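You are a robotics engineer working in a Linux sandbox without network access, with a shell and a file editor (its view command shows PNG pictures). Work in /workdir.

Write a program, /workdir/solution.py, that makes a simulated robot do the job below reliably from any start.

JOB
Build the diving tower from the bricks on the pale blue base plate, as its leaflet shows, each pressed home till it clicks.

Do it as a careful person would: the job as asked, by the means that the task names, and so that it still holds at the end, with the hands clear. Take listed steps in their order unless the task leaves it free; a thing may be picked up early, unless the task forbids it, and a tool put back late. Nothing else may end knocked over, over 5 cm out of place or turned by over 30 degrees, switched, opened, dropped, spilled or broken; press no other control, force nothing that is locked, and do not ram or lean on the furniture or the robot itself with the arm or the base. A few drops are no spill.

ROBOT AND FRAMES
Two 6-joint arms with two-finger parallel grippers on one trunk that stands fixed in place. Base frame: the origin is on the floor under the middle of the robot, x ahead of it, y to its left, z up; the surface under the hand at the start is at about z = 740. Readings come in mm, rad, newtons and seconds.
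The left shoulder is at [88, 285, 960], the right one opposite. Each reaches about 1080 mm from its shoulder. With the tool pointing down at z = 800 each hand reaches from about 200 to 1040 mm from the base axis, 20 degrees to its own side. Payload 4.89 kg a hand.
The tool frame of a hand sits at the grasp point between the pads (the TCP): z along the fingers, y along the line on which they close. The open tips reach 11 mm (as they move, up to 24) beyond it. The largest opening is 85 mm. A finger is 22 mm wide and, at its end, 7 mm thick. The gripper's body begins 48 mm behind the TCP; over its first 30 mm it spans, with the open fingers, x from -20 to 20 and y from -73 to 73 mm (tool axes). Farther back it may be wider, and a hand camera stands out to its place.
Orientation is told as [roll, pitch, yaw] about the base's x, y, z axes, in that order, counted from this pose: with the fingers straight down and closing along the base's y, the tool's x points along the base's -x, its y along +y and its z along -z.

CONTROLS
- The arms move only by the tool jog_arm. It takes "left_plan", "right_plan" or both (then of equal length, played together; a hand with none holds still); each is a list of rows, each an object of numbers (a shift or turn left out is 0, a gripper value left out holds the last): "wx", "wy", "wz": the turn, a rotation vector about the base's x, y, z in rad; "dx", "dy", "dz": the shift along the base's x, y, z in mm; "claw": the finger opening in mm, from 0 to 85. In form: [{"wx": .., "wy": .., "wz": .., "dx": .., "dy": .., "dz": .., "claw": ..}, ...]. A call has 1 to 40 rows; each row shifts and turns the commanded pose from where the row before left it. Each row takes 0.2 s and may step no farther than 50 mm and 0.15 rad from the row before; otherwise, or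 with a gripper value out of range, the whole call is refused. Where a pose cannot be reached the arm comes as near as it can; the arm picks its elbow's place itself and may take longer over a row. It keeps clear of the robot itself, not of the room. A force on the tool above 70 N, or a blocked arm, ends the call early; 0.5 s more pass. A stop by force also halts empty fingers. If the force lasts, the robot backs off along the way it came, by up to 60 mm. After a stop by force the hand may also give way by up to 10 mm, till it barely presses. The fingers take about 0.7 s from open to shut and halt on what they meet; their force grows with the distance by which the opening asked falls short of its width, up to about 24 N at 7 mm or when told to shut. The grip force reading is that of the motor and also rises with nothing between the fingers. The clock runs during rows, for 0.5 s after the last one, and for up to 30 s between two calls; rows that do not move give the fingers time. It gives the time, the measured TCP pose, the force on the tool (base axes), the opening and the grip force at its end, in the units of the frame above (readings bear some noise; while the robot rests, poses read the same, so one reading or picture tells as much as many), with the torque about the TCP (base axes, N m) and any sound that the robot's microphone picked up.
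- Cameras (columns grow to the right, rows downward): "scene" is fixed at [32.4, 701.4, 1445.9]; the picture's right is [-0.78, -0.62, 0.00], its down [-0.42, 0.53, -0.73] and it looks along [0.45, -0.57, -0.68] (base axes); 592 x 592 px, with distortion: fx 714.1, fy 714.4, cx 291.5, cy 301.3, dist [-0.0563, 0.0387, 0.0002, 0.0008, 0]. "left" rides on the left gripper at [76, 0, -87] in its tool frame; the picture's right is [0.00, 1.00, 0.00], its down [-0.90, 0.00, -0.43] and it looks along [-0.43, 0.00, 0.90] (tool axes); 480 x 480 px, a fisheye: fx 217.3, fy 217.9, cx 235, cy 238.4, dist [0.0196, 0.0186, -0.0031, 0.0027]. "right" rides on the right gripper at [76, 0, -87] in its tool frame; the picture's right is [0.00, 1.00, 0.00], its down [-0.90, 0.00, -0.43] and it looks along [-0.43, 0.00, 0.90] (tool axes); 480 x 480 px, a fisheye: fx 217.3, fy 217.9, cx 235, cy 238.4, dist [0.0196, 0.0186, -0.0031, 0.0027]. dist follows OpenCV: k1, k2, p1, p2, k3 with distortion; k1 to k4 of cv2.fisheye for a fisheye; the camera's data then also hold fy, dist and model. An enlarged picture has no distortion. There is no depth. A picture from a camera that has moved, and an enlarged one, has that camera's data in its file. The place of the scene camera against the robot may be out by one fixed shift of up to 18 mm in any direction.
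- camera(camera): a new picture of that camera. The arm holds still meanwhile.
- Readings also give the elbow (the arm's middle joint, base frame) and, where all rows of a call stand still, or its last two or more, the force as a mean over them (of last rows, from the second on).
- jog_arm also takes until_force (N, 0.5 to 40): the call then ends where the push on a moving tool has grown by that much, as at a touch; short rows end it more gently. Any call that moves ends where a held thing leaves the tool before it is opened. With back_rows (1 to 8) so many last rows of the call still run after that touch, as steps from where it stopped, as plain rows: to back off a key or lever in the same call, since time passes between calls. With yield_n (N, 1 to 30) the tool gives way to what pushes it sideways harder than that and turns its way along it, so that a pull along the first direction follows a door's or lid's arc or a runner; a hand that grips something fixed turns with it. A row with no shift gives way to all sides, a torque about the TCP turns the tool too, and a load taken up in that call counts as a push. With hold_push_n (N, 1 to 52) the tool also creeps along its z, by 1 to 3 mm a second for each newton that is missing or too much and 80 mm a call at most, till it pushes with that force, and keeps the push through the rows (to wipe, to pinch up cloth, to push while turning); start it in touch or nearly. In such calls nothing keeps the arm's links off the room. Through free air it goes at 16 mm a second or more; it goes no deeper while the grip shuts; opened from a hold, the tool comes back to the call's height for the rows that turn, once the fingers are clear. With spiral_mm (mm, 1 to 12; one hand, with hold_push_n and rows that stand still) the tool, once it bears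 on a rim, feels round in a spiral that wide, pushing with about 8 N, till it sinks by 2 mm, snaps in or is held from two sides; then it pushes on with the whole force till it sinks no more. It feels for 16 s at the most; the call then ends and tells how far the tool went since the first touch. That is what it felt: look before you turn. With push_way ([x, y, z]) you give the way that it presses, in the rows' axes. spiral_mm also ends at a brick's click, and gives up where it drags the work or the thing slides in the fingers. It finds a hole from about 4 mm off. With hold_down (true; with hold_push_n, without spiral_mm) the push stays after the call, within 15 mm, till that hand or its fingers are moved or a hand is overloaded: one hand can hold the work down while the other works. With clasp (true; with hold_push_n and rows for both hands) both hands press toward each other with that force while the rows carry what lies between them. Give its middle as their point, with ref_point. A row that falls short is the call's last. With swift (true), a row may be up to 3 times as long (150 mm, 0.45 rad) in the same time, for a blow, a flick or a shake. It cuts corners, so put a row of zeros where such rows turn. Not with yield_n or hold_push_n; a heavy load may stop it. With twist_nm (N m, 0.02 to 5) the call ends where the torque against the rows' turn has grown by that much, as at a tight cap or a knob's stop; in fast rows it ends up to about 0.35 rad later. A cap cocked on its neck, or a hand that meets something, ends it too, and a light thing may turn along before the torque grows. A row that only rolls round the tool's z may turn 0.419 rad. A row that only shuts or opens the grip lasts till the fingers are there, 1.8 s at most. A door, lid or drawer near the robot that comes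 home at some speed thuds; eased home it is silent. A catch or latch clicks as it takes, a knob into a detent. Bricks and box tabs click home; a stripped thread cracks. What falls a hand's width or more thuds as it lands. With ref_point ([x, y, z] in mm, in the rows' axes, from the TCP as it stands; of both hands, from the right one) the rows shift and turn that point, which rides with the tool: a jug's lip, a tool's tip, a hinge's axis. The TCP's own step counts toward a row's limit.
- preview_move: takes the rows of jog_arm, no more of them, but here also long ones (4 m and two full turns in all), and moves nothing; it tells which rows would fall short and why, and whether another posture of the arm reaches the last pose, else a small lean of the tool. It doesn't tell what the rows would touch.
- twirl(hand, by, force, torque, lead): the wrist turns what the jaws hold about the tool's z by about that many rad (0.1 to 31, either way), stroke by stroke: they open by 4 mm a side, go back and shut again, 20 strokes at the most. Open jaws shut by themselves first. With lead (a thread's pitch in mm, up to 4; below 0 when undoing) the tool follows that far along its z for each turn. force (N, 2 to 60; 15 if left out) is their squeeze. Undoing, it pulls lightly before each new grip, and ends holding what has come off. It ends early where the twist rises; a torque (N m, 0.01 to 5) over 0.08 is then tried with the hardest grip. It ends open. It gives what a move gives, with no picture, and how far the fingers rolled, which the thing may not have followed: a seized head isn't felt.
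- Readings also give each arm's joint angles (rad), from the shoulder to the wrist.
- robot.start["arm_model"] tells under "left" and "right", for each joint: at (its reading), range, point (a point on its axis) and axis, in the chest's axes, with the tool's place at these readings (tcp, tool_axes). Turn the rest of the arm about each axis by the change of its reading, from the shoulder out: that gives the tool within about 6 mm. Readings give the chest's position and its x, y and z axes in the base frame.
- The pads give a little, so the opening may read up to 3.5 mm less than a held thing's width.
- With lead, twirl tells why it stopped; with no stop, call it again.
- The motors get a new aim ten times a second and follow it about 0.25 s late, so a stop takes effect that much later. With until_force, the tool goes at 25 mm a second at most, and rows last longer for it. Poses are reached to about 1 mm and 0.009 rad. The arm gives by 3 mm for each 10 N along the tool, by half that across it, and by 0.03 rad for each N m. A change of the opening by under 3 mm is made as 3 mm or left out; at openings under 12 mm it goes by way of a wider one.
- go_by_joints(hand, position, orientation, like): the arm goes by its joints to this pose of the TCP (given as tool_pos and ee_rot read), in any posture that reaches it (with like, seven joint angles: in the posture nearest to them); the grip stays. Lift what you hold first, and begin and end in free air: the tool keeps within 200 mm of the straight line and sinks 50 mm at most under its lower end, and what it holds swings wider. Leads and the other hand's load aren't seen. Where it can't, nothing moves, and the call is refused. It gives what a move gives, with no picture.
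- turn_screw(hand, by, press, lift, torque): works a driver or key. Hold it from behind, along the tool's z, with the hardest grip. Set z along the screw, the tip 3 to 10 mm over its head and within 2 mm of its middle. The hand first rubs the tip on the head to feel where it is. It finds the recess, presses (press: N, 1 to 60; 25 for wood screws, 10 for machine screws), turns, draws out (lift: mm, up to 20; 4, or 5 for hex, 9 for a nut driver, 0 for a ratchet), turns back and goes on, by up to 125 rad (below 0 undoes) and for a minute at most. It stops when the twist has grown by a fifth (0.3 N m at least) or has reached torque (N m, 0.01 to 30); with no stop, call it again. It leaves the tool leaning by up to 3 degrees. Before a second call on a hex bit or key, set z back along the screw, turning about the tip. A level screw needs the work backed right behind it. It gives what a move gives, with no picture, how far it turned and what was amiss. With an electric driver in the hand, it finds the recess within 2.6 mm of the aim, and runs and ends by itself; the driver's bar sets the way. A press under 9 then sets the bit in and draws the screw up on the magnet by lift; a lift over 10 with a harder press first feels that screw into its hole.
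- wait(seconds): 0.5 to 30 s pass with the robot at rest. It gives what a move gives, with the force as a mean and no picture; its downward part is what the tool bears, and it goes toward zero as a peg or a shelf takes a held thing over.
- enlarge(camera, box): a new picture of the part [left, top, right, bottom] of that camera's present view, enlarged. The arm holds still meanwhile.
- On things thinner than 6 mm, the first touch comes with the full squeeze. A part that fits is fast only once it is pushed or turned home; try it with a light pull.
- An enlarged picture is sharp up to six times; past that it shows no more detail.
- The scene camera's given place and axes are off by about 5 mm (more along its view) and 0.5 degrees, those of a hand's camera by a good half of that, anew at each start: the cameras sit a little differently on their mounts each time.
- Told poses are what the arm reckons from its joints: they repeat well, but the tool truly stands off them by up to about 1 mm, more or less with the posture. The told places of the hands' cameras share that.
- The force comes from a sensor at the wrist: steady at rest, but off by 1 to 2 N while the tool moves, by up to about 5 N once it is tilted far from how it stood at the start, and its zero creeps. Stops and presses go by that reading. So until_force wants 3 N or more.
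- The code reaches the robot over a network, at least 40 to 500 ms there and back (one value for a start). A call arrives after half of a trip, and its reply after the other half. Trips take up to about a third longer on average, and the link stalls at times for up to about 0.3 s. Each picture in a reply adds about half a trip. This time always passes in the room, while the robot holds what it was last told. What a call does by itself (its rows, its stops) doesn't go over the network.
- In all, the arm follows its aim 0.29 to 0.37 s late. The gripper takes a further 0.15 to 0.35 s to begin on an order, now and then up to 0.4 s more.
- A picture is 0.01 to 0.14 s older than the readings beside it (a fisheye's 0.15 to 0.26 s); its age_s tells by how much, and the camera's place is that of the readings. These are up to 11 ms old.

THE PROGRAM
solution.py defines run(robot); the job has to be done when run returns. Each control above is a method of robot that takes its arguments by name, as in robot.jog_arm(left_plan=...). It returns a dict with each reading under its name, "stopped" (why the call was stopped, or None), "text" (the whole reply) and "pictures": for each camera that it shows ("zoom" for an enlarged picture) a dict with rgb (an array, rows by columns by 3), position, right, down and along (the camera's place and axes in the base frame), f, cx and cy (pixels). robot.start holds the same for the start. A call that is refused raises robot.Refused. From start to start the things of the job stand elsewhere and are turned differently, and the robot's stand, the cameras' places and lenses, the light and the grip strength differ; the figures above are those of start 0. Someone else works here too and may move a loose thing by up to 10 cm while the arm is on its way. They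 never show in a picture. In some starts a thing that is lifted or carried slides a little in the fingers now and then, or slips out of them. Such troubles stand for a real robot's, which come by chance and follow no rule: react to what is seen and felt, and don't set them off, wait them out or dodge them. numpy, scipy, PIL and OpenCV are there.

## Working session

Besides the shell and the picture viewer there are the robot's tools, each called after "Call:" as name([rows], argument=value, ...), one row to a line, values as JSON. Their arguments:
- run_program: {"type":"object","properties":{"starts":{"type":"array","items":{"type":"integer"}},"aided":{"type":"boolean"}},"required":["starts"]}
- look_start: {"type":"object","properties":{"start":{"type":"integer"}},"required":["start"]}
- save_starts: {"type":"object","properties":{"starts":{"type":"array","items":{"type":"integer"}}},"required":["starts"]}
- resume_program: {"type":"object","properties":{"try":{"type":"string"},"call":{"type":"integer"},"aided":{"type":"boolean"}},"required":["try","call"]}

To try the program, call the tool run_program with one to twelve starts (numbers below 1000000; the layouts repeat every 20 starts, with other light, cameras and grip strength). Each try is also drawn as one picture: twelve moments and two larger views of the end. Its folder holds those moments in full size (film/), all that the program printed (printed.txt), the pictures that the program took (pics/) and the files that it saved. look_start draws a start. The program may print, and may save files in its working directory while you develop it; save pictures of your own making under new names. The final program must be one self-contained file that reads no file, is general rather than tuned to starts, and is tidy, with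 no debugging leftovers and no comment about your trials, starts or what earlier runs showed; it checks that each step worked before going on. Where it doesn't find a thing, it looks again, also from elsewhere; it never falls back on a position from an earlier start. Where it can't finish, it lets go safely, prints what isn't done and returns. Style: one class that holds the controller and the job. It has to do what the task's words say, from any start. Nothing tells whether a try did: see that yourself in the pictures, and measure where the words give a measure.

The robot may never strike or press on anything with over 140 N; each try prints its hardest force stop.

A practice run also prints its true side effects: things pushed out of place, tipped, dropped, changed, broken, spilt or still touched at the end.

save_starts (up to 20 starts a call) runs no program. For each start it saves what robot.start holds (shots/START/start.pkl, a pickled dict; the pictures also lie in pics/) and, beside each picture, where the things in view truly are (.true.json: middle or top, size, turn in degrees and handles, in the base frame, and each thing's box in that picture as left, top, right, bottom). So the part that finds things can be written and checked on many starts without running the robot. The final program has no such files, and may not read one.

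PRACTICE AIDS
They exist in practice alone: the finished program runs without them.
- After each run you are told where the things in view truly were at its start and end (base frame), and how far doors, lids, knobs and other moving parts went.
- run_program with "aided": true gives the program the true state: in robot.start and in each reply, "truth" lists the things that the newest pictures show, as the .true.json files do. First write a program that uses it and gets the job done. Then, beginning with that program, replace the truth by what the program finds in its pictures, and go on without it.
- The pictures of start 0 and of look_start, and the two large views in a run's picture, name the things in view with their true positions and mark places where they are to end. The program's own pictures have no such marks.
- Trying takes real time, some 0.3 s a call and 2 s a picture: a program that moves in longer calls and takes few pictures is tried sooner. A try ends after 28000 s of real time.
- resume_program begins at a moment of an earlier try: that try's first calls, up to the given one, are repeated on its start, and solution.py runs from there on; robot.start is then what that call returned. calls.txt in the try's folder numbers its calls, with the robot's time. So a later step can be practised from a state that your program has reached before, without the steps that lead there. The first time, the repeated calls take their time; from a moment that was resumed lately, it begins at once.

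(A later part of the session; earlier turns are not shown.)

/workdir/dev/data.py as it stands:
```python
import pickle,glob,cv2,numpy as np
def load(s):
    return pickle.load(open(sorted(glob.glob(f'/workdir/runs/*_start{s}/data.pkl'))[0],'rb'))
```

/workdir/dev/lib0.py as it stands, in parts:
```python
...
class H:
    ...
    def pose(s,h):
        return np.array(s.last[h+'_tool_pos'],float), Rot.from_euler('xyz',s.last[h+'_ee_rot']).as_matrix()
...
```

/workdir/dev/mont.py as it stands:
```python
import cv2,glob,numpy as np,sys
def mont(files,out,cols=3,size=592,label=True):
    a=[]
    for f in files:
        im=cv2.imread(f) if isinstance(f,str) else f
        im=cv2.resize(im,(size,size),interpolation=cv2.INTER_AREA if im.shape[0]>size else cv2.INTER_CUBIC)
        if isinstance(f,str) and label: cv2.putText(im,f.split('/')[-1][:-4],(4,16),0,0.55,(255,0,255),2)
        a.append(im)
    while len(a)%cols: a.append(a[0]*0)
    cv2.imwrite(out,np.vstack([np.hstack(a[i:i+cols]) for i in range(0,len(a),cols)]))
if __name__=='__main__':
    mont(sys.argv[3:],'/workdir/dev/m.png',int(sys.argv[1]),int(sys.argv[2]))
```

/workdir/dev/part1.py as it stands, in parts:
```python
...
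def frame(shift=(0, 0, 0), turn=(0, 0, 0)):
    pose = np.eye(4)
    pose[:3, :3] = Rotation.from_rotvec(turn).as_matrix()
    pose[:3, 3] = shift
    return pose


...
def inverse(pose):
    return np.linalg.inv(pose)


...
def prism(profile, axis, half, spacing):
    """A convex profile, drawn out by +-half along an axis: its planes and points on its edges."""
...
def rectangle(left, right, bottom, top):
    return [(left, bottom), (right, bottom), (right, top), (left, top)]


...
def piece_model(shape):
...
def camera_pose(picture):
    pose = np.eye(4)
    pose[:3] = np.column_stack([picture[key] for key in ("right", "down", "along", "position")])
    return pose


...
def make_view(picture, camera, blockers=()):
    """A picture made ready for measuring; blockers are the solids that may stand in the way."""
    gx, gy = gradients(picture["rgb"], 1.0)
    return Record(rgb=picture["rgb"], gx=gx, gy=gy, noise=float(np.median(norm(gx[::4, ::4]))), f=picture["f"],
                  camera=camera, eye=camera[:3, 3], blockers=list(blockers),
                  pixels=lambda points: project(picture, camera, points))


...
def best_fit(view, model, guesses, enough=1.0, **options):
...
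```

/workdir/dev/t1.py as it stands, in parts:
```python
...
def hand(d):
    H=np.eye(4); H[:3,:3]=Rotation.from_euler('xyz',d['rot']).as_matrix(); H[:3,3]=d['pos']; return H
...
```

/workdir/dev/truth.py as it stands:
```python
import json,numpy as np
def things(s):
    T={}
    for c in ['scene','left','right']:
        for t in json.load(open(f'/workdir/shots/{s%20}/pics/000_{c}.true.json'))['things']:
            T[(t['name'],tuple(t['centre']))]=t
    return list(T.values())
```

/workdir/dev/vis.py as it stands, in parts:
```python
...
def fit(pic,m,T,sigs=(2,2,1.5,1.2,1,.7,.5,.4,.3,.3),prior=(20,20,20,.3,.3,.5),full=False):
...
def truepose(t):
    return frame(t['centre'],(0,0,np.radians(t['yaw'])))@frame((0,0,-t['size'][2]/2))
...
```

View /workdir/dev/m.png

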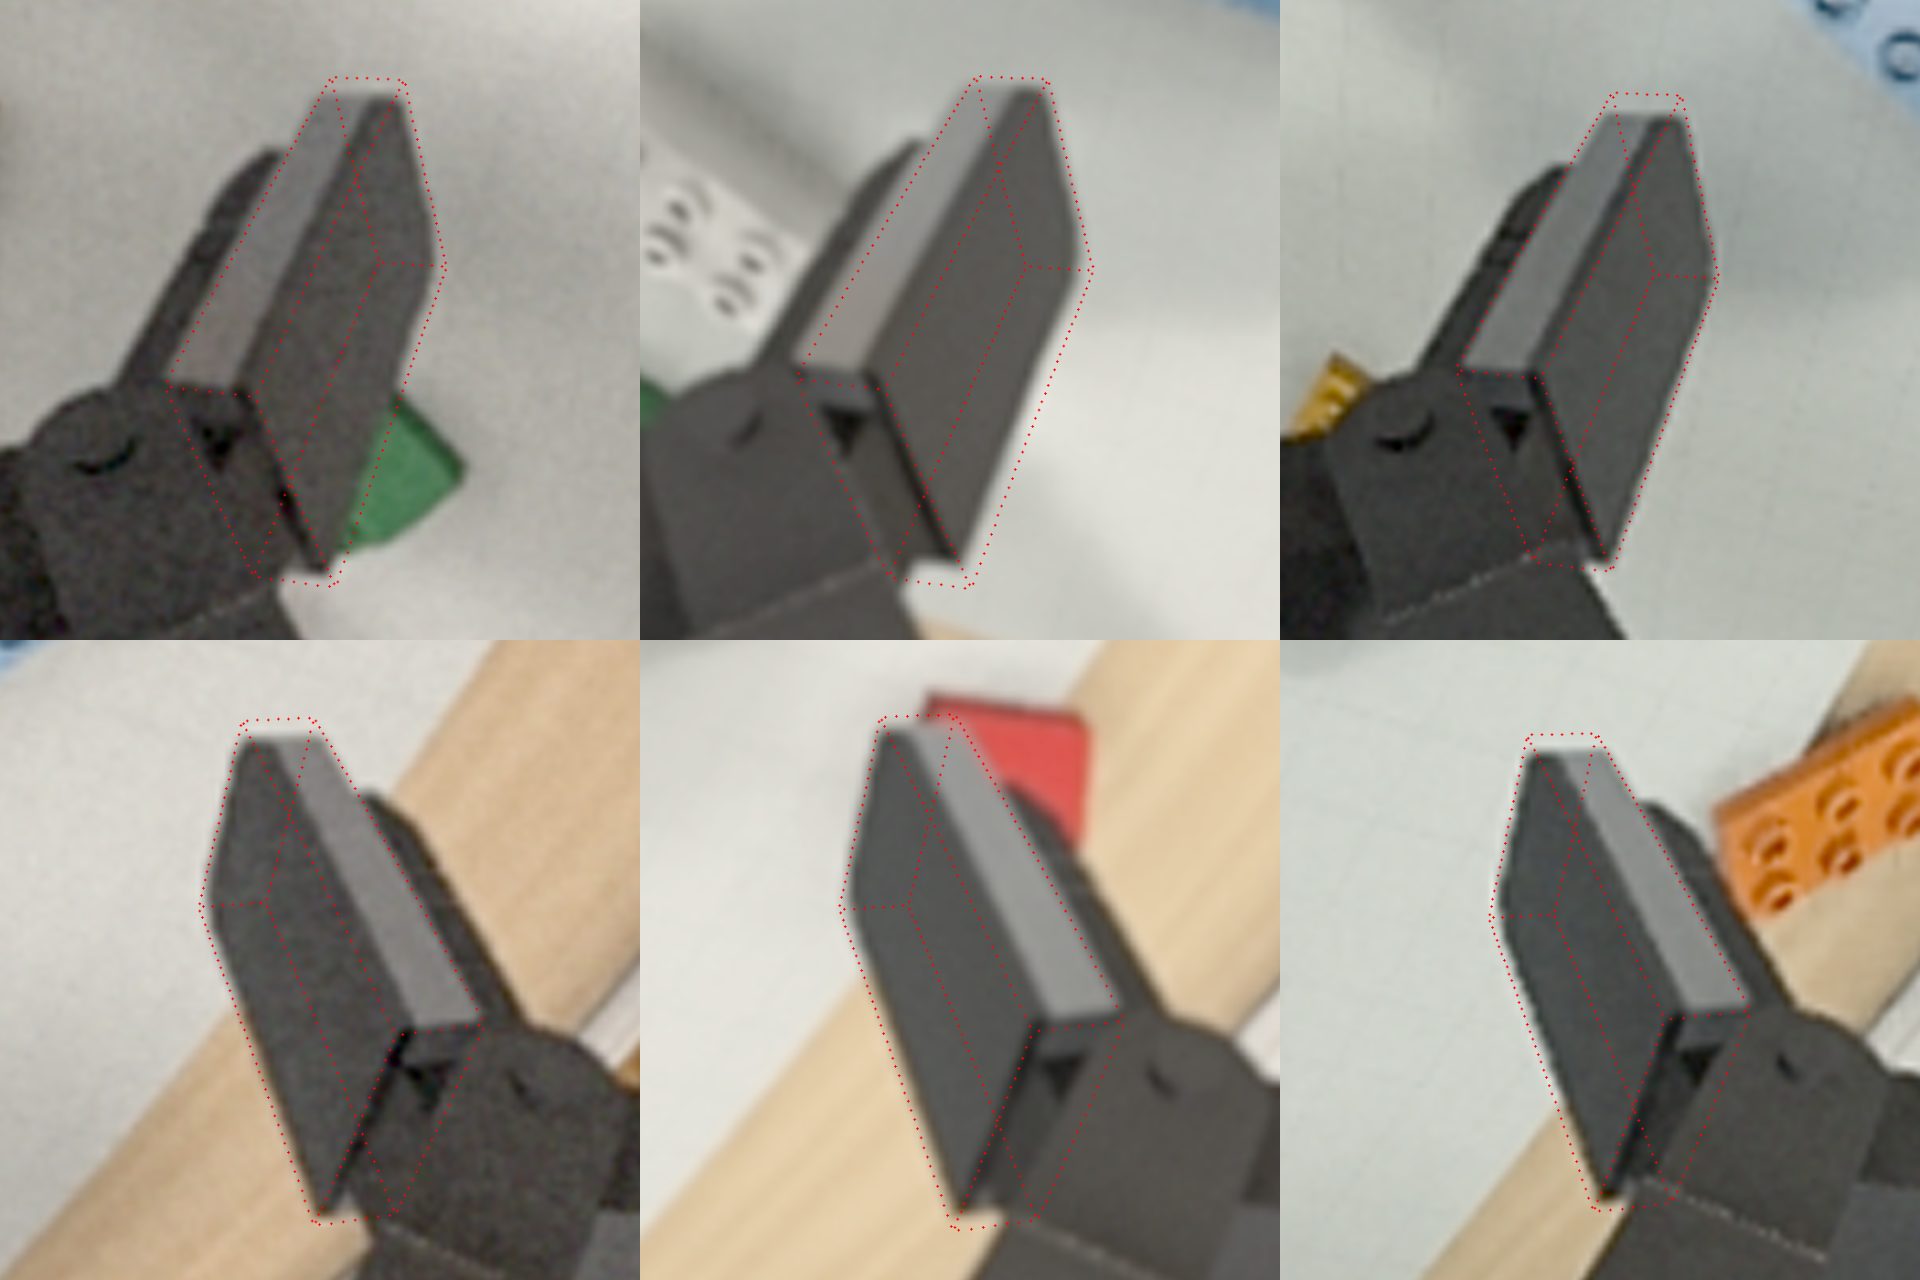

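```bash
cd /workdir/dev; cat > t5.py <<'E'
from data import *; from part1 import *; from t1 import hand; from mont import mont
import pickle
from scipy.optimize import minimize
np.set_printoptions(precision=2,suppress=True,linewidth=150)
cal=pickle.load(open('calib.pkl','rb'))
def pads(yi,yo,zt,zu,hx):
    P=[prism(rectangle(s*yi,s*yo,zt,zu),0,hx,1) for s in(-1,1)]
    e=np.vstack([p.edges for p in P]); e=e[e[:,2]<zu-2]
    return Record(edges=e,body=[p.planes for p in P],studs=[],centre=np.zeros(3))
V=[]
for s in range(20,30):
    for d in load(s):
        if d['tag']=='platefull':
            p=d['pic']; H=hand(d); V.append((s,d['hand'],make_view(p,inverse(H)@camera_pose(p)),d['width']))
def run(x,show=False):
    m=pads(*x); E=[]; S=[]
    for s,h,v,w in V:
        f=fit(v,m,inverse(cal[s,h]),reaches=(1,.7,.5,.4,.3),slack=(8,8,8,1e-3,1e-3,1e-3)); e=(cal[s,h]@f.pose)[:3,3]; E.append(e); S.append(f.score)
        if show:
            g=fit(v,m,np.eye(4),reaches=(5,4,3,2,1.5,1,.7,.5,.4,.3),slack=(8,8,8,1e-3,1e-3,1e-3))
            print(s,h,w,e,round(f.score,2),(cal[s,h]@g.pose)[:3,3],round(g.score,2))
    return np.mean(E,0),np.std(E,0),np.mean(S)
def cost(x):
    m,sd,s=run([x[0],x[1],x[2],26,x[3]]); return -s*10+(m[[0,2]]**2).sum()
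r=minimize(cost,[42.8,49.8,-9.7,10.5],method='Nelder-Mead',options=dict(maxfev=70,initial_simplex=np.array([42.8,49.8,-9.7,10.5])+np.vstack([np.zeros(4),.4*np.eye(4)])))
x=r.x; print(x,r.fun); print(run([x[0],x[1],x[2],26,x[3]],True))
E
time python3 t5.py
```

```text
[42.73 50.79 -9.71  9.68] -6.643038310808875
20 left 85.0 [ 0.02 -0.2  -0.09] 0.64 [-4.09 -0.26 -0.36] 0.44
20 left 85.0 [ 0.74  0.03 -0.11] 0.66 [ 0.76  0.03 -0.06] 0.66
20 right 85.0 [ 0.7  -0.17  0.2 ] 0.63 [-2.98 -0.18 -0.04] 0.46
20 right 85.0 [-0.33 -0.87 -0.08] 0.68 [-0.3  -0.85  0.01] 0.67
21 left 85.3 [-0.84  0.13 -0.59] 0.67 [-4.6   0.09 -0.83] 0.42
21 left 85.3 [ 0.4  -0.02 -0.89] 0.68 [-3.18  0.08 -1.28] 0.43
21 right 85.3 [ 0.85  0.55 -0.19] 0.69 [-3.12  0.53 -0.48] 0.42
21 right 85.3 [-0.12 -0.84 -0.18] 0.66 [-4.   -0.67 -1.13] 0.41
22 left 85.1 [ 0.13 -0.99 -0.22] 0.7 [ 0.12 -0.92  0.22] 0.66
22 left 85.1 [ 0.2   0.45 -0.33] 0.68 [-1.85 -0.7   1.93] 0.52
22 right 85.1 [ 0.44  0.57 -0.56] 0.67 [ 0.42  0.65 -0.6 ] 0.67
22 right 85.1 [ 0.52 -0.55 -0.74] 0.68 [-3.31 -0.53 -1.13] 0.44
23 left 85.2 [ 0.12 -0.1  -0.72] 0.67 [-3.72 -0.18 -0.84] 0.45
23 left 85.2 [-0.15 -0.72 -0.11] 0.69 [-4.1  -0.73 -0.32] 0.44
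23 right 85.2 [-0.72 -0.34 -0.37] 0.66 [-0.72 -0.34 -0.45] 0.66
23 right 85.2 [ 0.06 -0.03 -0.06] 0.72 [-3.61  0.09 -0.3 ] 0.44
24 left 85.3 [-0.25 -0.72 -0.57] 0.65 [-4.2  -0.8  -0.86] 0.45
24 left 85.3 [ 0.04 -0.02 -0.06] 0.67 [-3.85  0.   -0.29] 0.45
24 right 85.3 [-0.95  0.12  0.38] 0.65 [-4.3   0.03  0.21] 0.46
24 right 85.3 [ 0.33 -0.02  0.37] 0.64 [-3.02 -0.01  0.29] 0.46
25 left 85.1 [-0.56  0.39  0.41] 0.65 [-4.19  0.38  0.27] 0.44
25 left 85.1 [ 0.56 -0.03  0.24] 0.68 [0.57 0.09 0.35] 0.67
25 right 85.1 [ 1.01 -0.53 -1.09] 0.66 [-2.82 -0.67 -1.18] 0.44
25 right 85.1 [-0.2  -0.52 -0.5 ] 0.69 [-2.25 -1.78  2.54] 0.54
26 left 85.1 [ 0.23  0.25 -0.29] 0.69 [-3.9  0.1  6.2] 0.42
26 left 85.1 [ 0.77 -0.45 -0.24] 0.75 [-3.44 -0.51  6.25] 0.43
26 right 85.1 [ 0.41 -0.51 -0.29] 0.62 [ 0.41 -0.58 -0.21] 0.62
26 right 85.1 [-0.92 -0.16  0.4 ] 0.69 [-0.92 -0.23  0.45] 0.69
27 left 85.2 [ 0.8  -0.07 -0.27] 0.66 [-3.07 -0.07 -0.44] 0.42
27 left 85.2 [-0.36 -0.86  0.08] 0.67 [-2.24  0.46  3.07] 0.49
27 right 85.2 [-0.55 -0.91  0.32] 0.66 [ 3.76  1.22 -5.4 ] 0.4
27 right 85.2 [-0.72 -0.07  0.64] 0.64 [-0.64 -0.16  0.71] 0.64
28 left 85.3 [-0.34 -0.51  0.44] 0.64 [-4.31 -0.61  0.2 ] 0.43
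28 left 85.3 [-0.53 -0.52  0.27] 0.61 [-4.52 -0.54  0.12] 0.44
28 right 85.3 [-0.5  -1.25  0.04] 0.65 [-4.43 -1.18 -0.48] 0.43
28 right 85.3 [ 0.06 -0.21  0.36] 0.61 [-3.86 -0.12  0.03] 0.44
29 left 85.0 [-0.54 -0.66  1.83] 0.67 [-3.98 -0.65  1.68] 0.45
29 left 85.0 [-1.09  0.2   1.54] 0.63 [-4.55  0.31  1.66] 0.44
(array([-0.03, -0.27, -0.03]), array([0.56, 0.45, 0.57]), np.float64(0.6644883919935423))
real	0m15.407s
user	0m15.317s
sys	0m0.262s
```

```bash
cd /workdir/dev; cat > t6.py <<'E'
from data import *; from part1 import *; from t1 import hand
import pickle
np.set_printoptions(precision=4,suppress=True,linewidth=150)
for s in range(0,8):
    S=pickle.load(open(f'../shots/{s}/start.pkl','rb'))
    for h in('left','right'):
        H=hand(dict(pos=S[h+'_tool_pos'],rot=S[h+'_ee_rot'])); M=inverse(H)@camera_pose(S['pictures'][h]); print(s,h,M[:3,3],M[:3,2],M[:3,0],S[h+'_ee_rot'])
print(S.keys()); print({k:v for k,v in S['pictures']['left'].items() if k!='rgb'}); print(S['arm_model']['left'].keys())
for d in load(20)[:60:4]:
    M=inverse(hand(d))@camera_pose(d['pic']); print(d['tag'],M[:3,3],M[:3,2])
E
python3 t6.py
```

```text
0 left [-76.6   0.6  86.1] [ 0.4308  0.     -0.9024] [0.0005 1.     0.0002] [0.0, 0.0, 0.0]
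0 right [-75.9  -0.3  86.8] [ 0.4304 -0.0007 -0.9027] [ 0.0002  1.     -0.0008] [0.0, 0.0, 0.0]
1 left [-75.4   0.   85.4] [ 0.4293 -0.0003 -0.9031] [0.0007 1.     0.0001] [0.0, 0.0, 0.0]
1 right [-76.4264  -0.4     86.853 ] [ 0.4288 -0.0003 -0.9034] [0.0014 1.     0.0003] [0.0, -0.002, 0.0]
2 left [-76.9   0.   86.3] [ 0.4323 -0.0001 -0.9018] [-0.0002  1.     -0.0003] [0.0, 0.0, 0.0]
2 right [-75.7134  -0.2     86.6758] [ 0.432   0.0003 -0.9018] [0.0007 1.     0.0007] [0.0, -0.001, 0.0]
3 left [-75.8  -0.5  86.1] [ 0.4299  0.001  -0.9028] [-0.0003  1.      0.001 ] [0.0, 0.0, 0.0]
3 right [-77.1   0.2  86.6] [ 0.429   0.     -0.9033] [0.0006 1.     0.0002] [0.0, 0.0, 0.0]
4 left [-76.5  -0.4  86.3] [ 0.4306  0.0006 -0.9026] [0.0006 1.     0.0009] [0.0, 0.0, 0.0]
4 right [-76.8   0.6  87. ] [ 0.4306  0.0004 -0.9026] [0.0002 1.     0.0005] [0.0, 0.0, 0.0]
5 left [-76.3   0.2  86.4] [ 0.4307 -0.0014 -0.9024] [-0.0001  1.     -0.0017] [0.0, 0.0, 0.0]
5 right [-75.9014  -0.1964  87.1   ] [ 0.4297 -0.0009 -0.9029] [ 0.0009  1.     -0.0006] [0.0, 0.0, 0.004]
6 left [-75.7   0.   86.5] [ 0.4312  0.0009 -0.9023] [-0.0005  1.      0.0008] [0.0, 0.0, 0.0]
6 right [-76.4  -0.4  86.9] [ 0.4314  0.0009 -0.9022] [-0.0008  1.      0.0005] [0.0, 0.0, 0.0]
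7 left [-76.9   0.   86.1] [ 0.4294 -0.0011 -0.9031] [ 0.0019  1.     -0.0004] [0.0, 0.0, 0.0]
7 right [-75.6132   0.6     86.8757] [ 0.4292 -0.001  -0.9032] [ 0.0016  1.     -0.0004] [0.0, -0.001, 0.0]
dict_keys(['stopped', 'text', 'time', 'left_tool_pos', 'left_ee_rot', 'left_wrist_force', 'left_torque', 'left_width', 'left_finger_force', 'left_joint angles', 'left_elbow', 'right_tool_pos', 'right_ee_rot', 'right_wrist_force', 'right_torque', 'right_width', 'right_finger_force', 'right_joint angles', 'right_elbow', 'chest position', 'chest axes', 'pictures', 'arm_model'])
{'position': array([ 570.1,  224.6, 1158.3]), 'right': array([ 0.0019,  1.    , -0.0004]), 'down': array([ 0.9031, -0.0015,  0.4294]), 'along': array([ 0.4294, -0.0011, -0.9031]), 'f': 217.3, 'cx': 235.0, 'cy': 238.4, 'fy': 217.9, 'dist': array([ 0.0196,  0.0186, -0.0031,  0.0027]), 'model': 'fisheye', 'age_s': 0.224}
dict_keys(['at', 'range', 'point', 'axis', 'slides', 'tcp', 'tool_axes'])
survey [-76.355    0.4272  86.4071] [ 0.4279  0.0008 -0.9038]
far [-75.6542   0.3268  86.6041] [ 0.4255  0.0018 -0.905 ]
far [-75.2258  -1.1743  87.1485] [ 0.428   0.0018 -0.9038]
tile [-76.7   0.3  86.2] [ 0.4294 -0.0001 -0.9031]
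far [-76.7   0.3  86.2] [ 0.4294 -0.0001 -0.9031]
far [-76.   -0.5  86.6] [ 0.4299 -0.0001 -0.9029]
nearfull [-76.5748   0.2239  86.0533] [ 0.4301  0.0001 -0.9028]
nearfull [-77.056   -0.1706  86.1089] [ 0.4298 -0.0001 -0.9029]
nearfull [-75.8244   0.389   86.2501] [ 0.4292  0.0024 -0.9032]
platefull [-75.804    0.2612  86.1503] [ 0.4289  0.0014 -0.9033]
nearfull [-75.4941  -0.3331  86.7264] [ 0.4307 -0.0014 -0.9025]
nearfull [-76.8415  -0.5782  86.8539] [ 0.43    0.0021 -0.9029]
platefull [-76.6347  -0.5739  86.6469] [ 0.429   0.0013 -0.9033]
```

```bash
cd /workdir/dev; cat > t7.py <<'E'
from data import *; from part1 import *; from t1 import hand, mk, shp
from vis import truepose
import pickle
np.set_printoptions(precision=2,suppress=True,linewidth=150)
cal=pickle.load(open('calib.pkl','rb'))
Ms=[inverse(hand(d))@camera_pose(d['pic']) for s in range(20,30) for d in load(s) if d['tag']=='nearfull']
print(np.mean(Ms,0).round(4).tolist()); print(np.std(Ms,0).round(4).tolist())
M=np.mean(Ms,0); u,_,vt=np.linalg.svd(M[:3,:3]); M[:3,:3]=u@vt
A=[];B=[];Z=[]
for s in range(20,30):
  for h in('left','right'):
    zz=[]
    for d in load(s):
        if d['tag']=='near' and d['hand']==h:
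            t=d['thing']; c=np.r_[t['centre'][:2],850]; H=hand(d); H2=camera_pose(d['pic'])@inverse(M)
            A.append(H[:3,3]-c); B.append(H2[:3,3]-c)
            if t['tilt']==0 and (s,h) in cal:
                v=make_view(d['pic'],H2@cal[s,h]@M); m=piece_model(shp(t['name'])); f=fit(v,m,truepose(t))
                if f.score>.65:
                    z=f.pose[2,3]-t['foot_top_z'][0]; zz.append([z,z+H[2,3]-H2[2,3],z+850-H2[2,3]])
    if len(zz)>1: Z+=list(np.array(zz)-np.mean(zz,0)); print(s,h,np.array(zz).T[0])
print(np.mean(A,0),np.std(A,0),np.mean(B,0),np.std(B,0),np.std(np.array(A)-B,0)); print('z scatter: camera, reading, commanded',np.std(Z,0))
E
python3 t7.py
```

```text
[[-0.0003, 0.9028, 0.4301, -76.2095], [1.0, 0.0002, 0.0003, -0.0509], [0.0002, 0.4301, -0.9028, 86.4063], [0.0, 0.0, 0.0, 1.0]]
[[0.0011, 0.0007, 0.0015, 0.526], [0.0, 0.0013, 0.0015, 0.4861], [0.0017, 0.0015, 0.0007, 0.4533], [0.0, 0.0, 0.0, 0.0]]
20 left [-0.18  0.55 -0.14  0.17 -0.21]
20 right [ 0.32 -0.26 -0.89  0.  ]
21 left [-0.91 -0.8  -0.35]
21 right [-0.62  0.23 -0.09 -0.19 -0.27]
22 left [ 0.27 -0.7   0.01 -0.34  1.32]
22 right [-0.28 -0.39 -0.35]
23 left [ 0.72 -0.43  0.3  -0.59 -0.98]
23 right [-0.51  0.24]
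24 left [0.11 0.28 0.47 0.03]
24 right [-0.6  -0.66  0.66]
25 left [-0.93 -0.07]
25 right [-0.11  0.33]
26 left [-0.53 -0.41 -0.66 -0.54 -0.38]
26 right [-0.78  0.27]
27 left [ 0.12 -0.03 -0.4   0.32]
27 right [-0.51 -0.08 -0.47  0.  ]
28 left [ 0.01 -0.87 -0.8 ]
28 right [-0.25 -0.04 -0.31]
29 left [-0.62 -0.44  0.12  0.2  -0.21]
[-0.08  0.08  0.19] [0.63 0.6  0.47] [-0.08  0.    0.19] [0.86 0.84 0.63] [0.52 0.46 0.44]
z scatter: camera, reading, commanded [0.38 0.4  0.39]
```

```bash
cd /workdir/dev; cat > t5.py <<'E'
from data import *; from part1 import *; from t1 import hand; from mont import mont
import pickle,time
from scipy.optimize import minimize
np.set_printoptions(precision=2,suppress=True,linewidth=150)
cal=pickle.load(open('calib.pkl','rb'))
M=np.array([[0,.9028,.43,-76.2],[1,0,0,0],[0,.43,-.9028,86.4],[0,0,0,1]])
def pads(yi,yo,zt,zu,hx):
    P=[prism(rectangle(s*yi,s*yo,zt,zu),0,hx,1) for s in(-1,1)]
    e=np.vstack([p.edges for p in P]); e=e[e[:,2]<zu-2]
    inner=abs(e[:,1])<yi+.1
    e=e[(e[:,2]<zt+.1)|inner&(e[:,0]>0)]
    return Record(edges=e,body=[p.planes for p in P],studs=[],centre=np.zeros(3))
V=[]
for s in range(20,30):
    for d in load(s):
        if d['tag']=='platefull':
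            p=d['pic']; V.append((s,d['hand'],make_view(p,M),d['width']))
def run(x,show=False):
    m=pads(*x); E=[]; S=[]
    for s,h,v,w in V:
        f=fit(v,m,inverse(cal[s,h]),reaches=(1,.7,.5,.4,.3),slack=(8,8,8,1e-3,1e-3,1e-3)); e=(cal[s,h]@f.pose)[:3,3]; E.append(e); S.append(f.score)
        if show:
            t=time.time()
            g=best_fit(v,m,[frame(q) for q in product((-5,0,5),repeat=3)],reaches=(3,2,1.5,1,.7,.5,.4,.3),slack=(8,8,8,1e-3,1e-3,1e-3))
            print(s,h,w,e,round(f.score,2),(cal[s,h]@g.pose)[:3,3],round(g.score,2),round(time.time()-t,2))
    return np.mean(E,0),np.std(E,0),np.mean(S)
def cost(x):
    m,sd,s=run([x[0],x[0]+7,x[1],26,x[2]]); return -s*10+(m[[0,2]]**2).sum()
x0=np.array([42.8,-9.7,10])
r=minimize(cost,x0,method='Nelder-Mead',options=dict(maxfev=70,initial_simplex=x0+np.vstack([np.zeros(3),.4*np.eye(3)])))
x=r.x; print(x,r.fun); print(run([x[0],x[0]+7,x[1],26,x[2]],True))
E
time python3 t5.py
```

```text
[42.53 -9.5   9.47] -8.960255853900494
20 left 85.0 [ 0.43 -0.47  0.12] 0.85 [ 0.35 -0.5   0.2 ] 0.85 0.16
20 left 85.0 [ 0.33 -0.51  0.27] 0.92 [ 0.29 -0.53  0.31] 0.92 0.17
20 right 85.0 [ 0.12 -0.47 -0.3 ] 0.86 [ 0.06 -0.52 -0.3 ] 0.86 0.16
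20 right 85.0 [ 0.06 -0.52 -0.24] 0.93 [ 0.03 -0.55 -0.19] 0.92 0.16
21 left 85.3 [ 0.02 -0.28 -0.39] 0.93 [ 0.03 -0.31 -0.37] 0.92 0.16
21 left 85.3 [ 0.02 -0.3  -0.4 ] 0.86 [ 0.03 -0.34 -0.35] 0.86 0.16
21 right 85.3 [ 0.28  0.1  -0.84] 0.91 [ 0.24  0.13 -0.58] 0.89 0.17
21 right 85.3 [ 0.24  0.09 -0.96] 0.86 [ 0.12  0.1  -0.95] 0.85 0.16
22 left 85.1 [ 0.31 -0.38  0.15] 0.92 [ 0.19 -0.41  0.32] 0.89 0.16
22 left 85.1 [ 0.27 -0.38  0.22] 0.91 [ 0.16 -0.39  0.43] 0.88 0.16
22 right 85.1 [ 0.26 -0.11 -1.02] 0.92 [ 0.24 -0.03 -0.98] 0.92 0.16
22 right 85.1 [ 0.24 -0.16 -0.92] 0.92 [ 0.23 -0.07 -0.89] 0.92 0.16
23 left 85.2 [ 0.22 -0.24 -0.41] 0.88 [ 0.22 -0.19 -0.18] 0.84 0.16
23 left 85.2 [ 0.15 -0.2  -0.18] 0.89 [ 0.09 -0.19 -0.12] 0.86 0.16
23 right 85.2 [-0.05 -0.37 -0.73] 0.89 [-0.06 -0.39 -0.67] 0.9 0.16
23 right 85.2 [-0.03 -0.36 -0.51] 0.9 [-0.08 -0.38 -0.46] 0.9 0.16
24 left 85.3 [ 0.31 -0.06 -0.07] 0.88 [ 0.31 -0.11 -0.03] 0.87 0.16
24 left 85.3 [ 0.2  -0.15  0.1 ] 0.92 [ 0.19 -0.2   0.13] 0.92 0.16
24 right 85.3 [-0.7  -0.29  0.39] 0.89 [-0.67 -0.33  0.46] 0.89 0.16
24 right 85.3 [-0.72 -0.32  0.38] 0.89 [-0.65 -0.34  0.47] 0.88 0.16
25 left 85.1 [ 0.15 -0.08  0.51] 0.85 [0.2  0.04 0.75] 0.82 0.16
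25 left 85.1 [ 0.08 -0.11  0.67] 0.92 [ 0.03 -0.04  0.77] 0.88 0.16
25 right 85.1 [ 0.28 -0.31 -1.05] 0.86 [ 0.25 -0.25 -0.95] 0.86 0.16
25 right 85.1 [ 0.25 -0.37 -0.79] 0.92 [ 0.2  -0.33 -0.72] 0.93 0.16
26 left 85.1 [-0.   -0.27 -0.03] 0.93 [-0.05 -0.36  0.02] 0.94 0.16
26 left 85.1 [-0.1  -0.28  0.2 ] 0.93 [-0.15 -0.37  0.3 ] 0.94 0.16
26 right 85.1 [-0.12  0.03 -0.37] 0.91 [-0.16 -0.05 -0.27] 0.91 0.16
26 right 85.1 [-0.13  0.01 -0.18] 0.91 [-0.17 -0.06 -0.08] 0.91 0.16
27 left 85.2 [ 0.04 -0.18 -0.05] 0.9 [ 0.02 -0.24  0.07] 0.9 0.16
27 left 85.2 [-0.07 -0.26  0.25] 0.91 [-0.1  -0.33  0.32] 0.9 0.16
27 right 85.2 [-0.15 -0.63  0.34] 0.92 [-0.15 -0.74  0.37] 0.91 0.16
27 right 85.2 [-0.16 -0.69  0.46] 0.91 [-0.16 -0.81  0.49] 0.9 0.16
28 left 85.3 [-0.5  -0.17  0.74] 0.9 [-0.53 -0.23  0.79] 0.89 0.16
28 left 85.3 [-0.58 -0.27  0.93] 0.81 [-0.63 -0.32  1.05] 0.8 0.16
28 right 85.3 [ 0.07 -0.32 -0.53] 0.9 [ 0.06 -0.41 -0.42] 0.87 0.16
28 right 85.3 [ 0.09 -0.35 -0.47] 0.81 [ 0.11 -0.42 -0.46] 0.79 0.16
29 left 85.0 [-0.4   0.05  2.21] 0.93 [-0.36  0.07  2.27] 0.92 0.16
29 left 85.0 [-0.38  0.01  2.27] 0.91 [-0.38 -0.    2.35] 0.89 0.16
(array([ 0.01, -0.25, -0.01]), array([0.29, 0.19, 0.73]), np.float64(0.8960362913052815))
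real	0m16.646s
user	0m16.618s
sys	0m0.196s
```

```bash
cd /workdir/dev; cat > t8.py <<'E'
from truth import *
for s in range(20):
    T=things(s); P=[t for t in T if 'base' in t['name']][0]; L=[t for t in T if 'leaflet' in t['name']][0]; B=[t for t in T if 'work board' in t['name']][0]
    c=np.array(P['centre']); foot=L['centre'][0]-96.5
    pcs=[t for t in T if 'two-by' in t['name']]
    far=sorted(pcs,key=lambda t:-t['centre'][0])[:3]
    print(s,len(pcs),'plate',c[:2],P['yaw'],'board',(np.array(B['centre'])-c)[:2],B['yaw'],'foot',foot-c[0],'ly',L['centre'][1]-c[1],L['yaw'],'far',[(int(t['centre'][0]-c[0]),int(t['centre'][1]-c[1])) for t in far])
E
python3 t8.py; sed -n '/def truepose/,$p' vis.py
```

```text
0 10 plate [442.  85.] 151.0 board [ -2. -15.] -90.0 foot 244.5 ly -24.0 -90.0 far [(169, 290), (160, 34), (75, -311)]
1 10 plate [451. -30.] -89.0 board [-11.   0.] -90.0 foot 219.5 ly 58.0 -78.0 far [(107, -249), (105, 29), (65, 305)]
2 10 plate [488. 156.] 177.0 board [ 15. -23.] -94.0 foot 243.5 ly -96.0 -82.0 far [(164, -28), (118, 208), (110, -234)]
3 10 plate [489. 123.] -91.0 board [-11.   0.] -92.0 foot 242.5 ly -88.0 -91.0 far [(175, 125), (152, 255), (130, -54)]
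4 10 plate [500.  23.] -89.0 board [-11.   0.] -90.0 foot 233.5 ly 83.0 -78.0 far [(140, -181), (136, 223), (98, 26)]
5 10 plate [376. 171.] -176.0 board [  14. -101.] -90.0 foot 251.5 ly -111.0 -83.0 far [(175, 26), (127, -337), (123, -44)]
6 10 plate [414. 117.] 63.0 board [  9. -33.] -88.0 foot 229.5 ly -129.0 -90.0 far [(173, -39), (160, 97), (135, 260)]
7 10 plate [541.  81.] -99.0 board [ -1. -61.] -90.0 foot 233.5 ly -111.0 -78.0 far [(174, 152), (119, -6), (100, -274)]
def truepose(t):
    return frame(t['centre'],(0,0,np.radians(t['yaw'])))@frame((0,0,-t['size'][2]/2))
def search(pic,m,T0):
    best=None
    for dx in(-3,0,3):
        for dy in(-3,0,3):
            r=fit(pic,m,frame((dx,dy,0))@T0,sigs=(2,1.5,1,.7,.5))
            if best is None or r[1]>best[1]: best=r
    return fit(pic,m,best[0],sigs=(.5,.4,.3,.3),full=True)Traceback (most recent call last):
  File "/workdir/dev/t8.py", line 3, in <module>
    T=things(s); P=[t for t in T if 'base' in t['name']][0]; L=[t for t in T if 'leaflet' in t['name']][0]; B=[t for t in T if 'work board' in t['name']][0]
                                                                                                              ~~~~~~~~~~~~~~~~~~~~~~~~~~~~~~~~~~~~~~~~~~~^^^
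IndexError: list index out of range
```

```bash
cd /workdir/dev; cat > t8.py <<'E'
from truth import *
for s in range(20):
    T=things(s); P=[t for t in T if 'base' in t['name']][0]; L=[t for t in T if 'leaflet' in t['name']][0]; B=([t for t in T if 'work board' in t['name']]+[P])[0]
    c=np.array(P['centre']); a=np.radians(L['yaw']); u=np.array([np.cos(a),np.sin(a)]); n=np.array([-u[1],u[0]])
    ends=[(np.array(L['centre'][:2])-96.5*n+k*210*u-c[:2]).round().astype(int).tolist() for k in(-1,1)]
    pcs=[t for t in T if 'two-by' in t['name']]
    far=sorted(pcs,key=lambda t:-t['centre'][0])[:3]
    print(s,len(pcs),'plate',c[:2],P['yaw'],'board',(np.array(B['centre'])-c)[:2],B['yaw'],'foot',ends,L['yaw'],'far',[(int(t['centre'][0]-c[0]),int(t['centre'][1]-c[1])) for t in far])
E
python3 t8.py
```

```text
0 10 plate [442.  85.] 151.0 board [ -2. -15.] -90.0 foot [[244, 186], [244, -234]] -90.0 far [(169, 290), (160, 34), (75, -311)]
1 10 plate [451. -30.] -89.0 board [-11.   0.] -90.0 foot [[178, 243], [265, -167]] -78.0 far [(107, -249), (105, 29), (65, 305)]
2 10 plate [488. 156.] 177.0 board [ 15. -23.] -94.0 foot [[215, 99], [274, -317]] -82.0 far [(164, -28), (118, 208), (110, -234)]
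3 10 plate [489. 123.] -91.0 board [-11.   0.] -92.0 foot [[246, 124], [239, -296]] -91.0 far [(175, 125), (152, 255), (130, -54)]
4 10 plate [500.  23.] -89.0 board [-11.   0.] -90.0 foot [[192, 268], [279, -142]] -78.0 far [(140, -181), (136, 223), (98, 26)]
5 10 plate [376. 171.] -176.0 board [  14. -101.] -90.0 foot [[227, 86], [278, -331]] -83.0 far [(175, 26), (127, -337), (123, -44)]
6 10 plate [414. 117.] 63.0 board [  9. -33.] -88.0 foot [[230, 81], [230, -339]] -90.0 far [(173, -39), (160, 97), (135, 260)]
7 10 plate [541.  81.] -99.0 board [ -1. -61.] -90.0 foot [[192, 74], [279, -336]] -78.0 far [(174, 152), (119, -6), (100, -274)]
8 10 plate [396. -22.] -104.0 board [0. 0.] -104.0 foot [[235, 55], [191, -363]] -96.0 far [(148, -267), (123, 155), (89, 253)]Traceback (most recent call last):
  File "/workdir/dev/t8.py", line 3, in <module>
    T=things(s); P=[t for t in T if 'base' in t['name']][0]; L=[t for t in T if 'leaflet' in t['name']][0]; B=([t for t in T if 'work board' in t['name']]+[P])[0]
                                                               ~~~~~~~~~~~~~~~~~~~~~~~~~~~~~~~~~~~~~~~~^^^
IndexError: list index out of range
```

```bash
cd /workdir/dev; sed -i "s/L=\[t for t in T if 'leaflet' in t\['name'\]\]\[0\]/L=([t for t in T if 'leaflet' in t['name']]+[P])[0]/" t8.py; python3 t8.py | tail -11; python3 - <<'E'
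import json
for s in (9,):
    for c in ('scene','left','right'):
        j=json.load(open(f'/workdir/shots/{s}/pics/000_{c}.true.json')); print(c,[t['name'][:14] for t in j['things']])
E
```

```text
9 10 plate [720. 173.] 20.0 board [  21. -144.] -89.0 foot [[-164, -163], [230, -19]] 20.0 far [(184, -346), (164, 152), (158, -65)]
10 10 plate [551. -30.] -89.0 board [0. 0.] -89.0 foot [[-100, 208], [-93, -212]] -89.0 far [(206, 293), (159, 155), (60, 313)]
11 10 plate [413. -56.] 106.0 board [ 27. -24.] -90.0 foot [[262, 233], [247, -187]] -92.0 far [(208, 248), (198, 46), (183, -40)]
12 10 plate [424. 178.] 180.0 board [  16. -108.] -90.0 foot [[245, 78], [252, -342]] -89.0 far [(253, 182), (190, -150), (155, -267)]
13 10 plate [462. -23.] 158.0 board [-22.  -7.] -90.0 foot [[215, 308], [208, -112]] -91.0 far [(147, -14), (144, 230), (142, 147)]
14 10 plate [401. -80.] -89.0 board [0. 0.] -89.0 foot [[200, 225], [229, -194]] -86.0 far [(164, 260), (113, 344), (111, 65)]
15 10 plate [493. -77.] -90.0 board [-10.   0.] -91.0 foot [[213, 95], [242, -324]] -86.0 far [(219, 225), (167, 354), (135, -224)]
16 10 plate [401. -30.] -89.0 board [0. 0.] -89.0 foot [[-100, 208], [-93, -212]] -89.0 far [(135, -13), (131, 112), (55, -129)]
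17 10 plate [673.   4.] -14.0 board [ 17. -34.] -90.0 foot [[-227, -43], [180, -144]] -14.0 far [(193, 71), (146, 326), (132, -26)]
18 10 plate [398. 138.] -80.0 board [ -8. -18.] -90.0 foot [[282, 260], [181, -147]] -104.0 far [(136, 106), (131, -217), (101, -105)]
19 10 plate [401. -30.] -89.0 board [0. 0.] -89.0 foot [[206, 175], [206, -245]] -90.0 far [(170, 8), (133, 114), (90, -273)]
scene ['light blue bas', 'white two-by-f', 'red two-by-fou', 'white two-by-f', 'yellow two-by-', 'red two-by-two', 'red two-by-fou', 'yellow two-by-', 'orange two-by-', 'green two-by-t', 'green two-by-t', 'brick work boa', 'tower staircas']
left ['light blue bas', 'white two-by-f', 'red two-by-fou', 'white two-by-f', 'yellow two-by-', 'red two-by-two', 'red two-by-fou', 'yellow two-by-', 'orange two-by-', 'green two-by-t', 'green two-by-t', 'brick work boa', 'tower staircas']
right ['light blue bas', 'white two-by-f', 'red two-by-fou', 'white two-by-f', 'yellow two-by-', 'red two-by-two', 'red two-by-fou', 'yellow two-by-', 'orange two-by-', 'green two-by-t', 'green two-by-t', 'brick work boa', 'tower staircas']
```

```bash
cd /workdir; python3 dev/mont.py 4 480 shots/{9,10,16,17}/pics/000_scene.png shots/{9,10,16,17}/pics/000_right.png; python3 - <<'E'
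import json
for s in (9,10,16,17):
    print(s,{(t['name'],tuple(t['centre']),t['yaw']) for c in ('scene','left','right') for t in json.load(open(f'/workdir/shots/{s}/pics/000_{c}.true.json'))['things'] if 'two-by' not in t['name']})
E
```

```text
9 {('brick work board', (741.0, 29.0, 743.0), -89.0), ('tower staircase', (875.0, -500.0, 775.0), -90.0), ('light blue base plate', (720.0, 173.0, 751.0), 20.0)}
10 {('light blue base plate', (551.0, -30.0, 751.0), -89.0), ('slide tower', (675.0, -630.0, 781.0), -90.0), ('beaded lane line', (775.0, -625.0, 763.0), -90.0), ('tower staircase', (675.0, -550.0, 775.0), -90.0), ('wooden parts holder', (810.0, -625.0, 784.0), -90.0), ('water chute', (838.0, -617.0, 788.0), -90.0)}
16 {('beaded lane line', (625.0, -625.0, 763.0), -90.0), ('tower staircase', (525.0, -550.0, 775.0), -90.0), ('water chute', (688.0, -617.0, 788.0), -90.0), ('light blue base plate', (401.0, -30.0, 751.0), -89.0), ('slide tower', (525.0, -630.0, 781.0), -90.0), ('wooden parts holder', (660.0, -625.0, 784.0), -90.0)}
17 {('brick work board', (690.0, -30.0, 743.0), -90.0), ('light blue base plate', (673.0, 4.0, 751.0), -14.0)}
```

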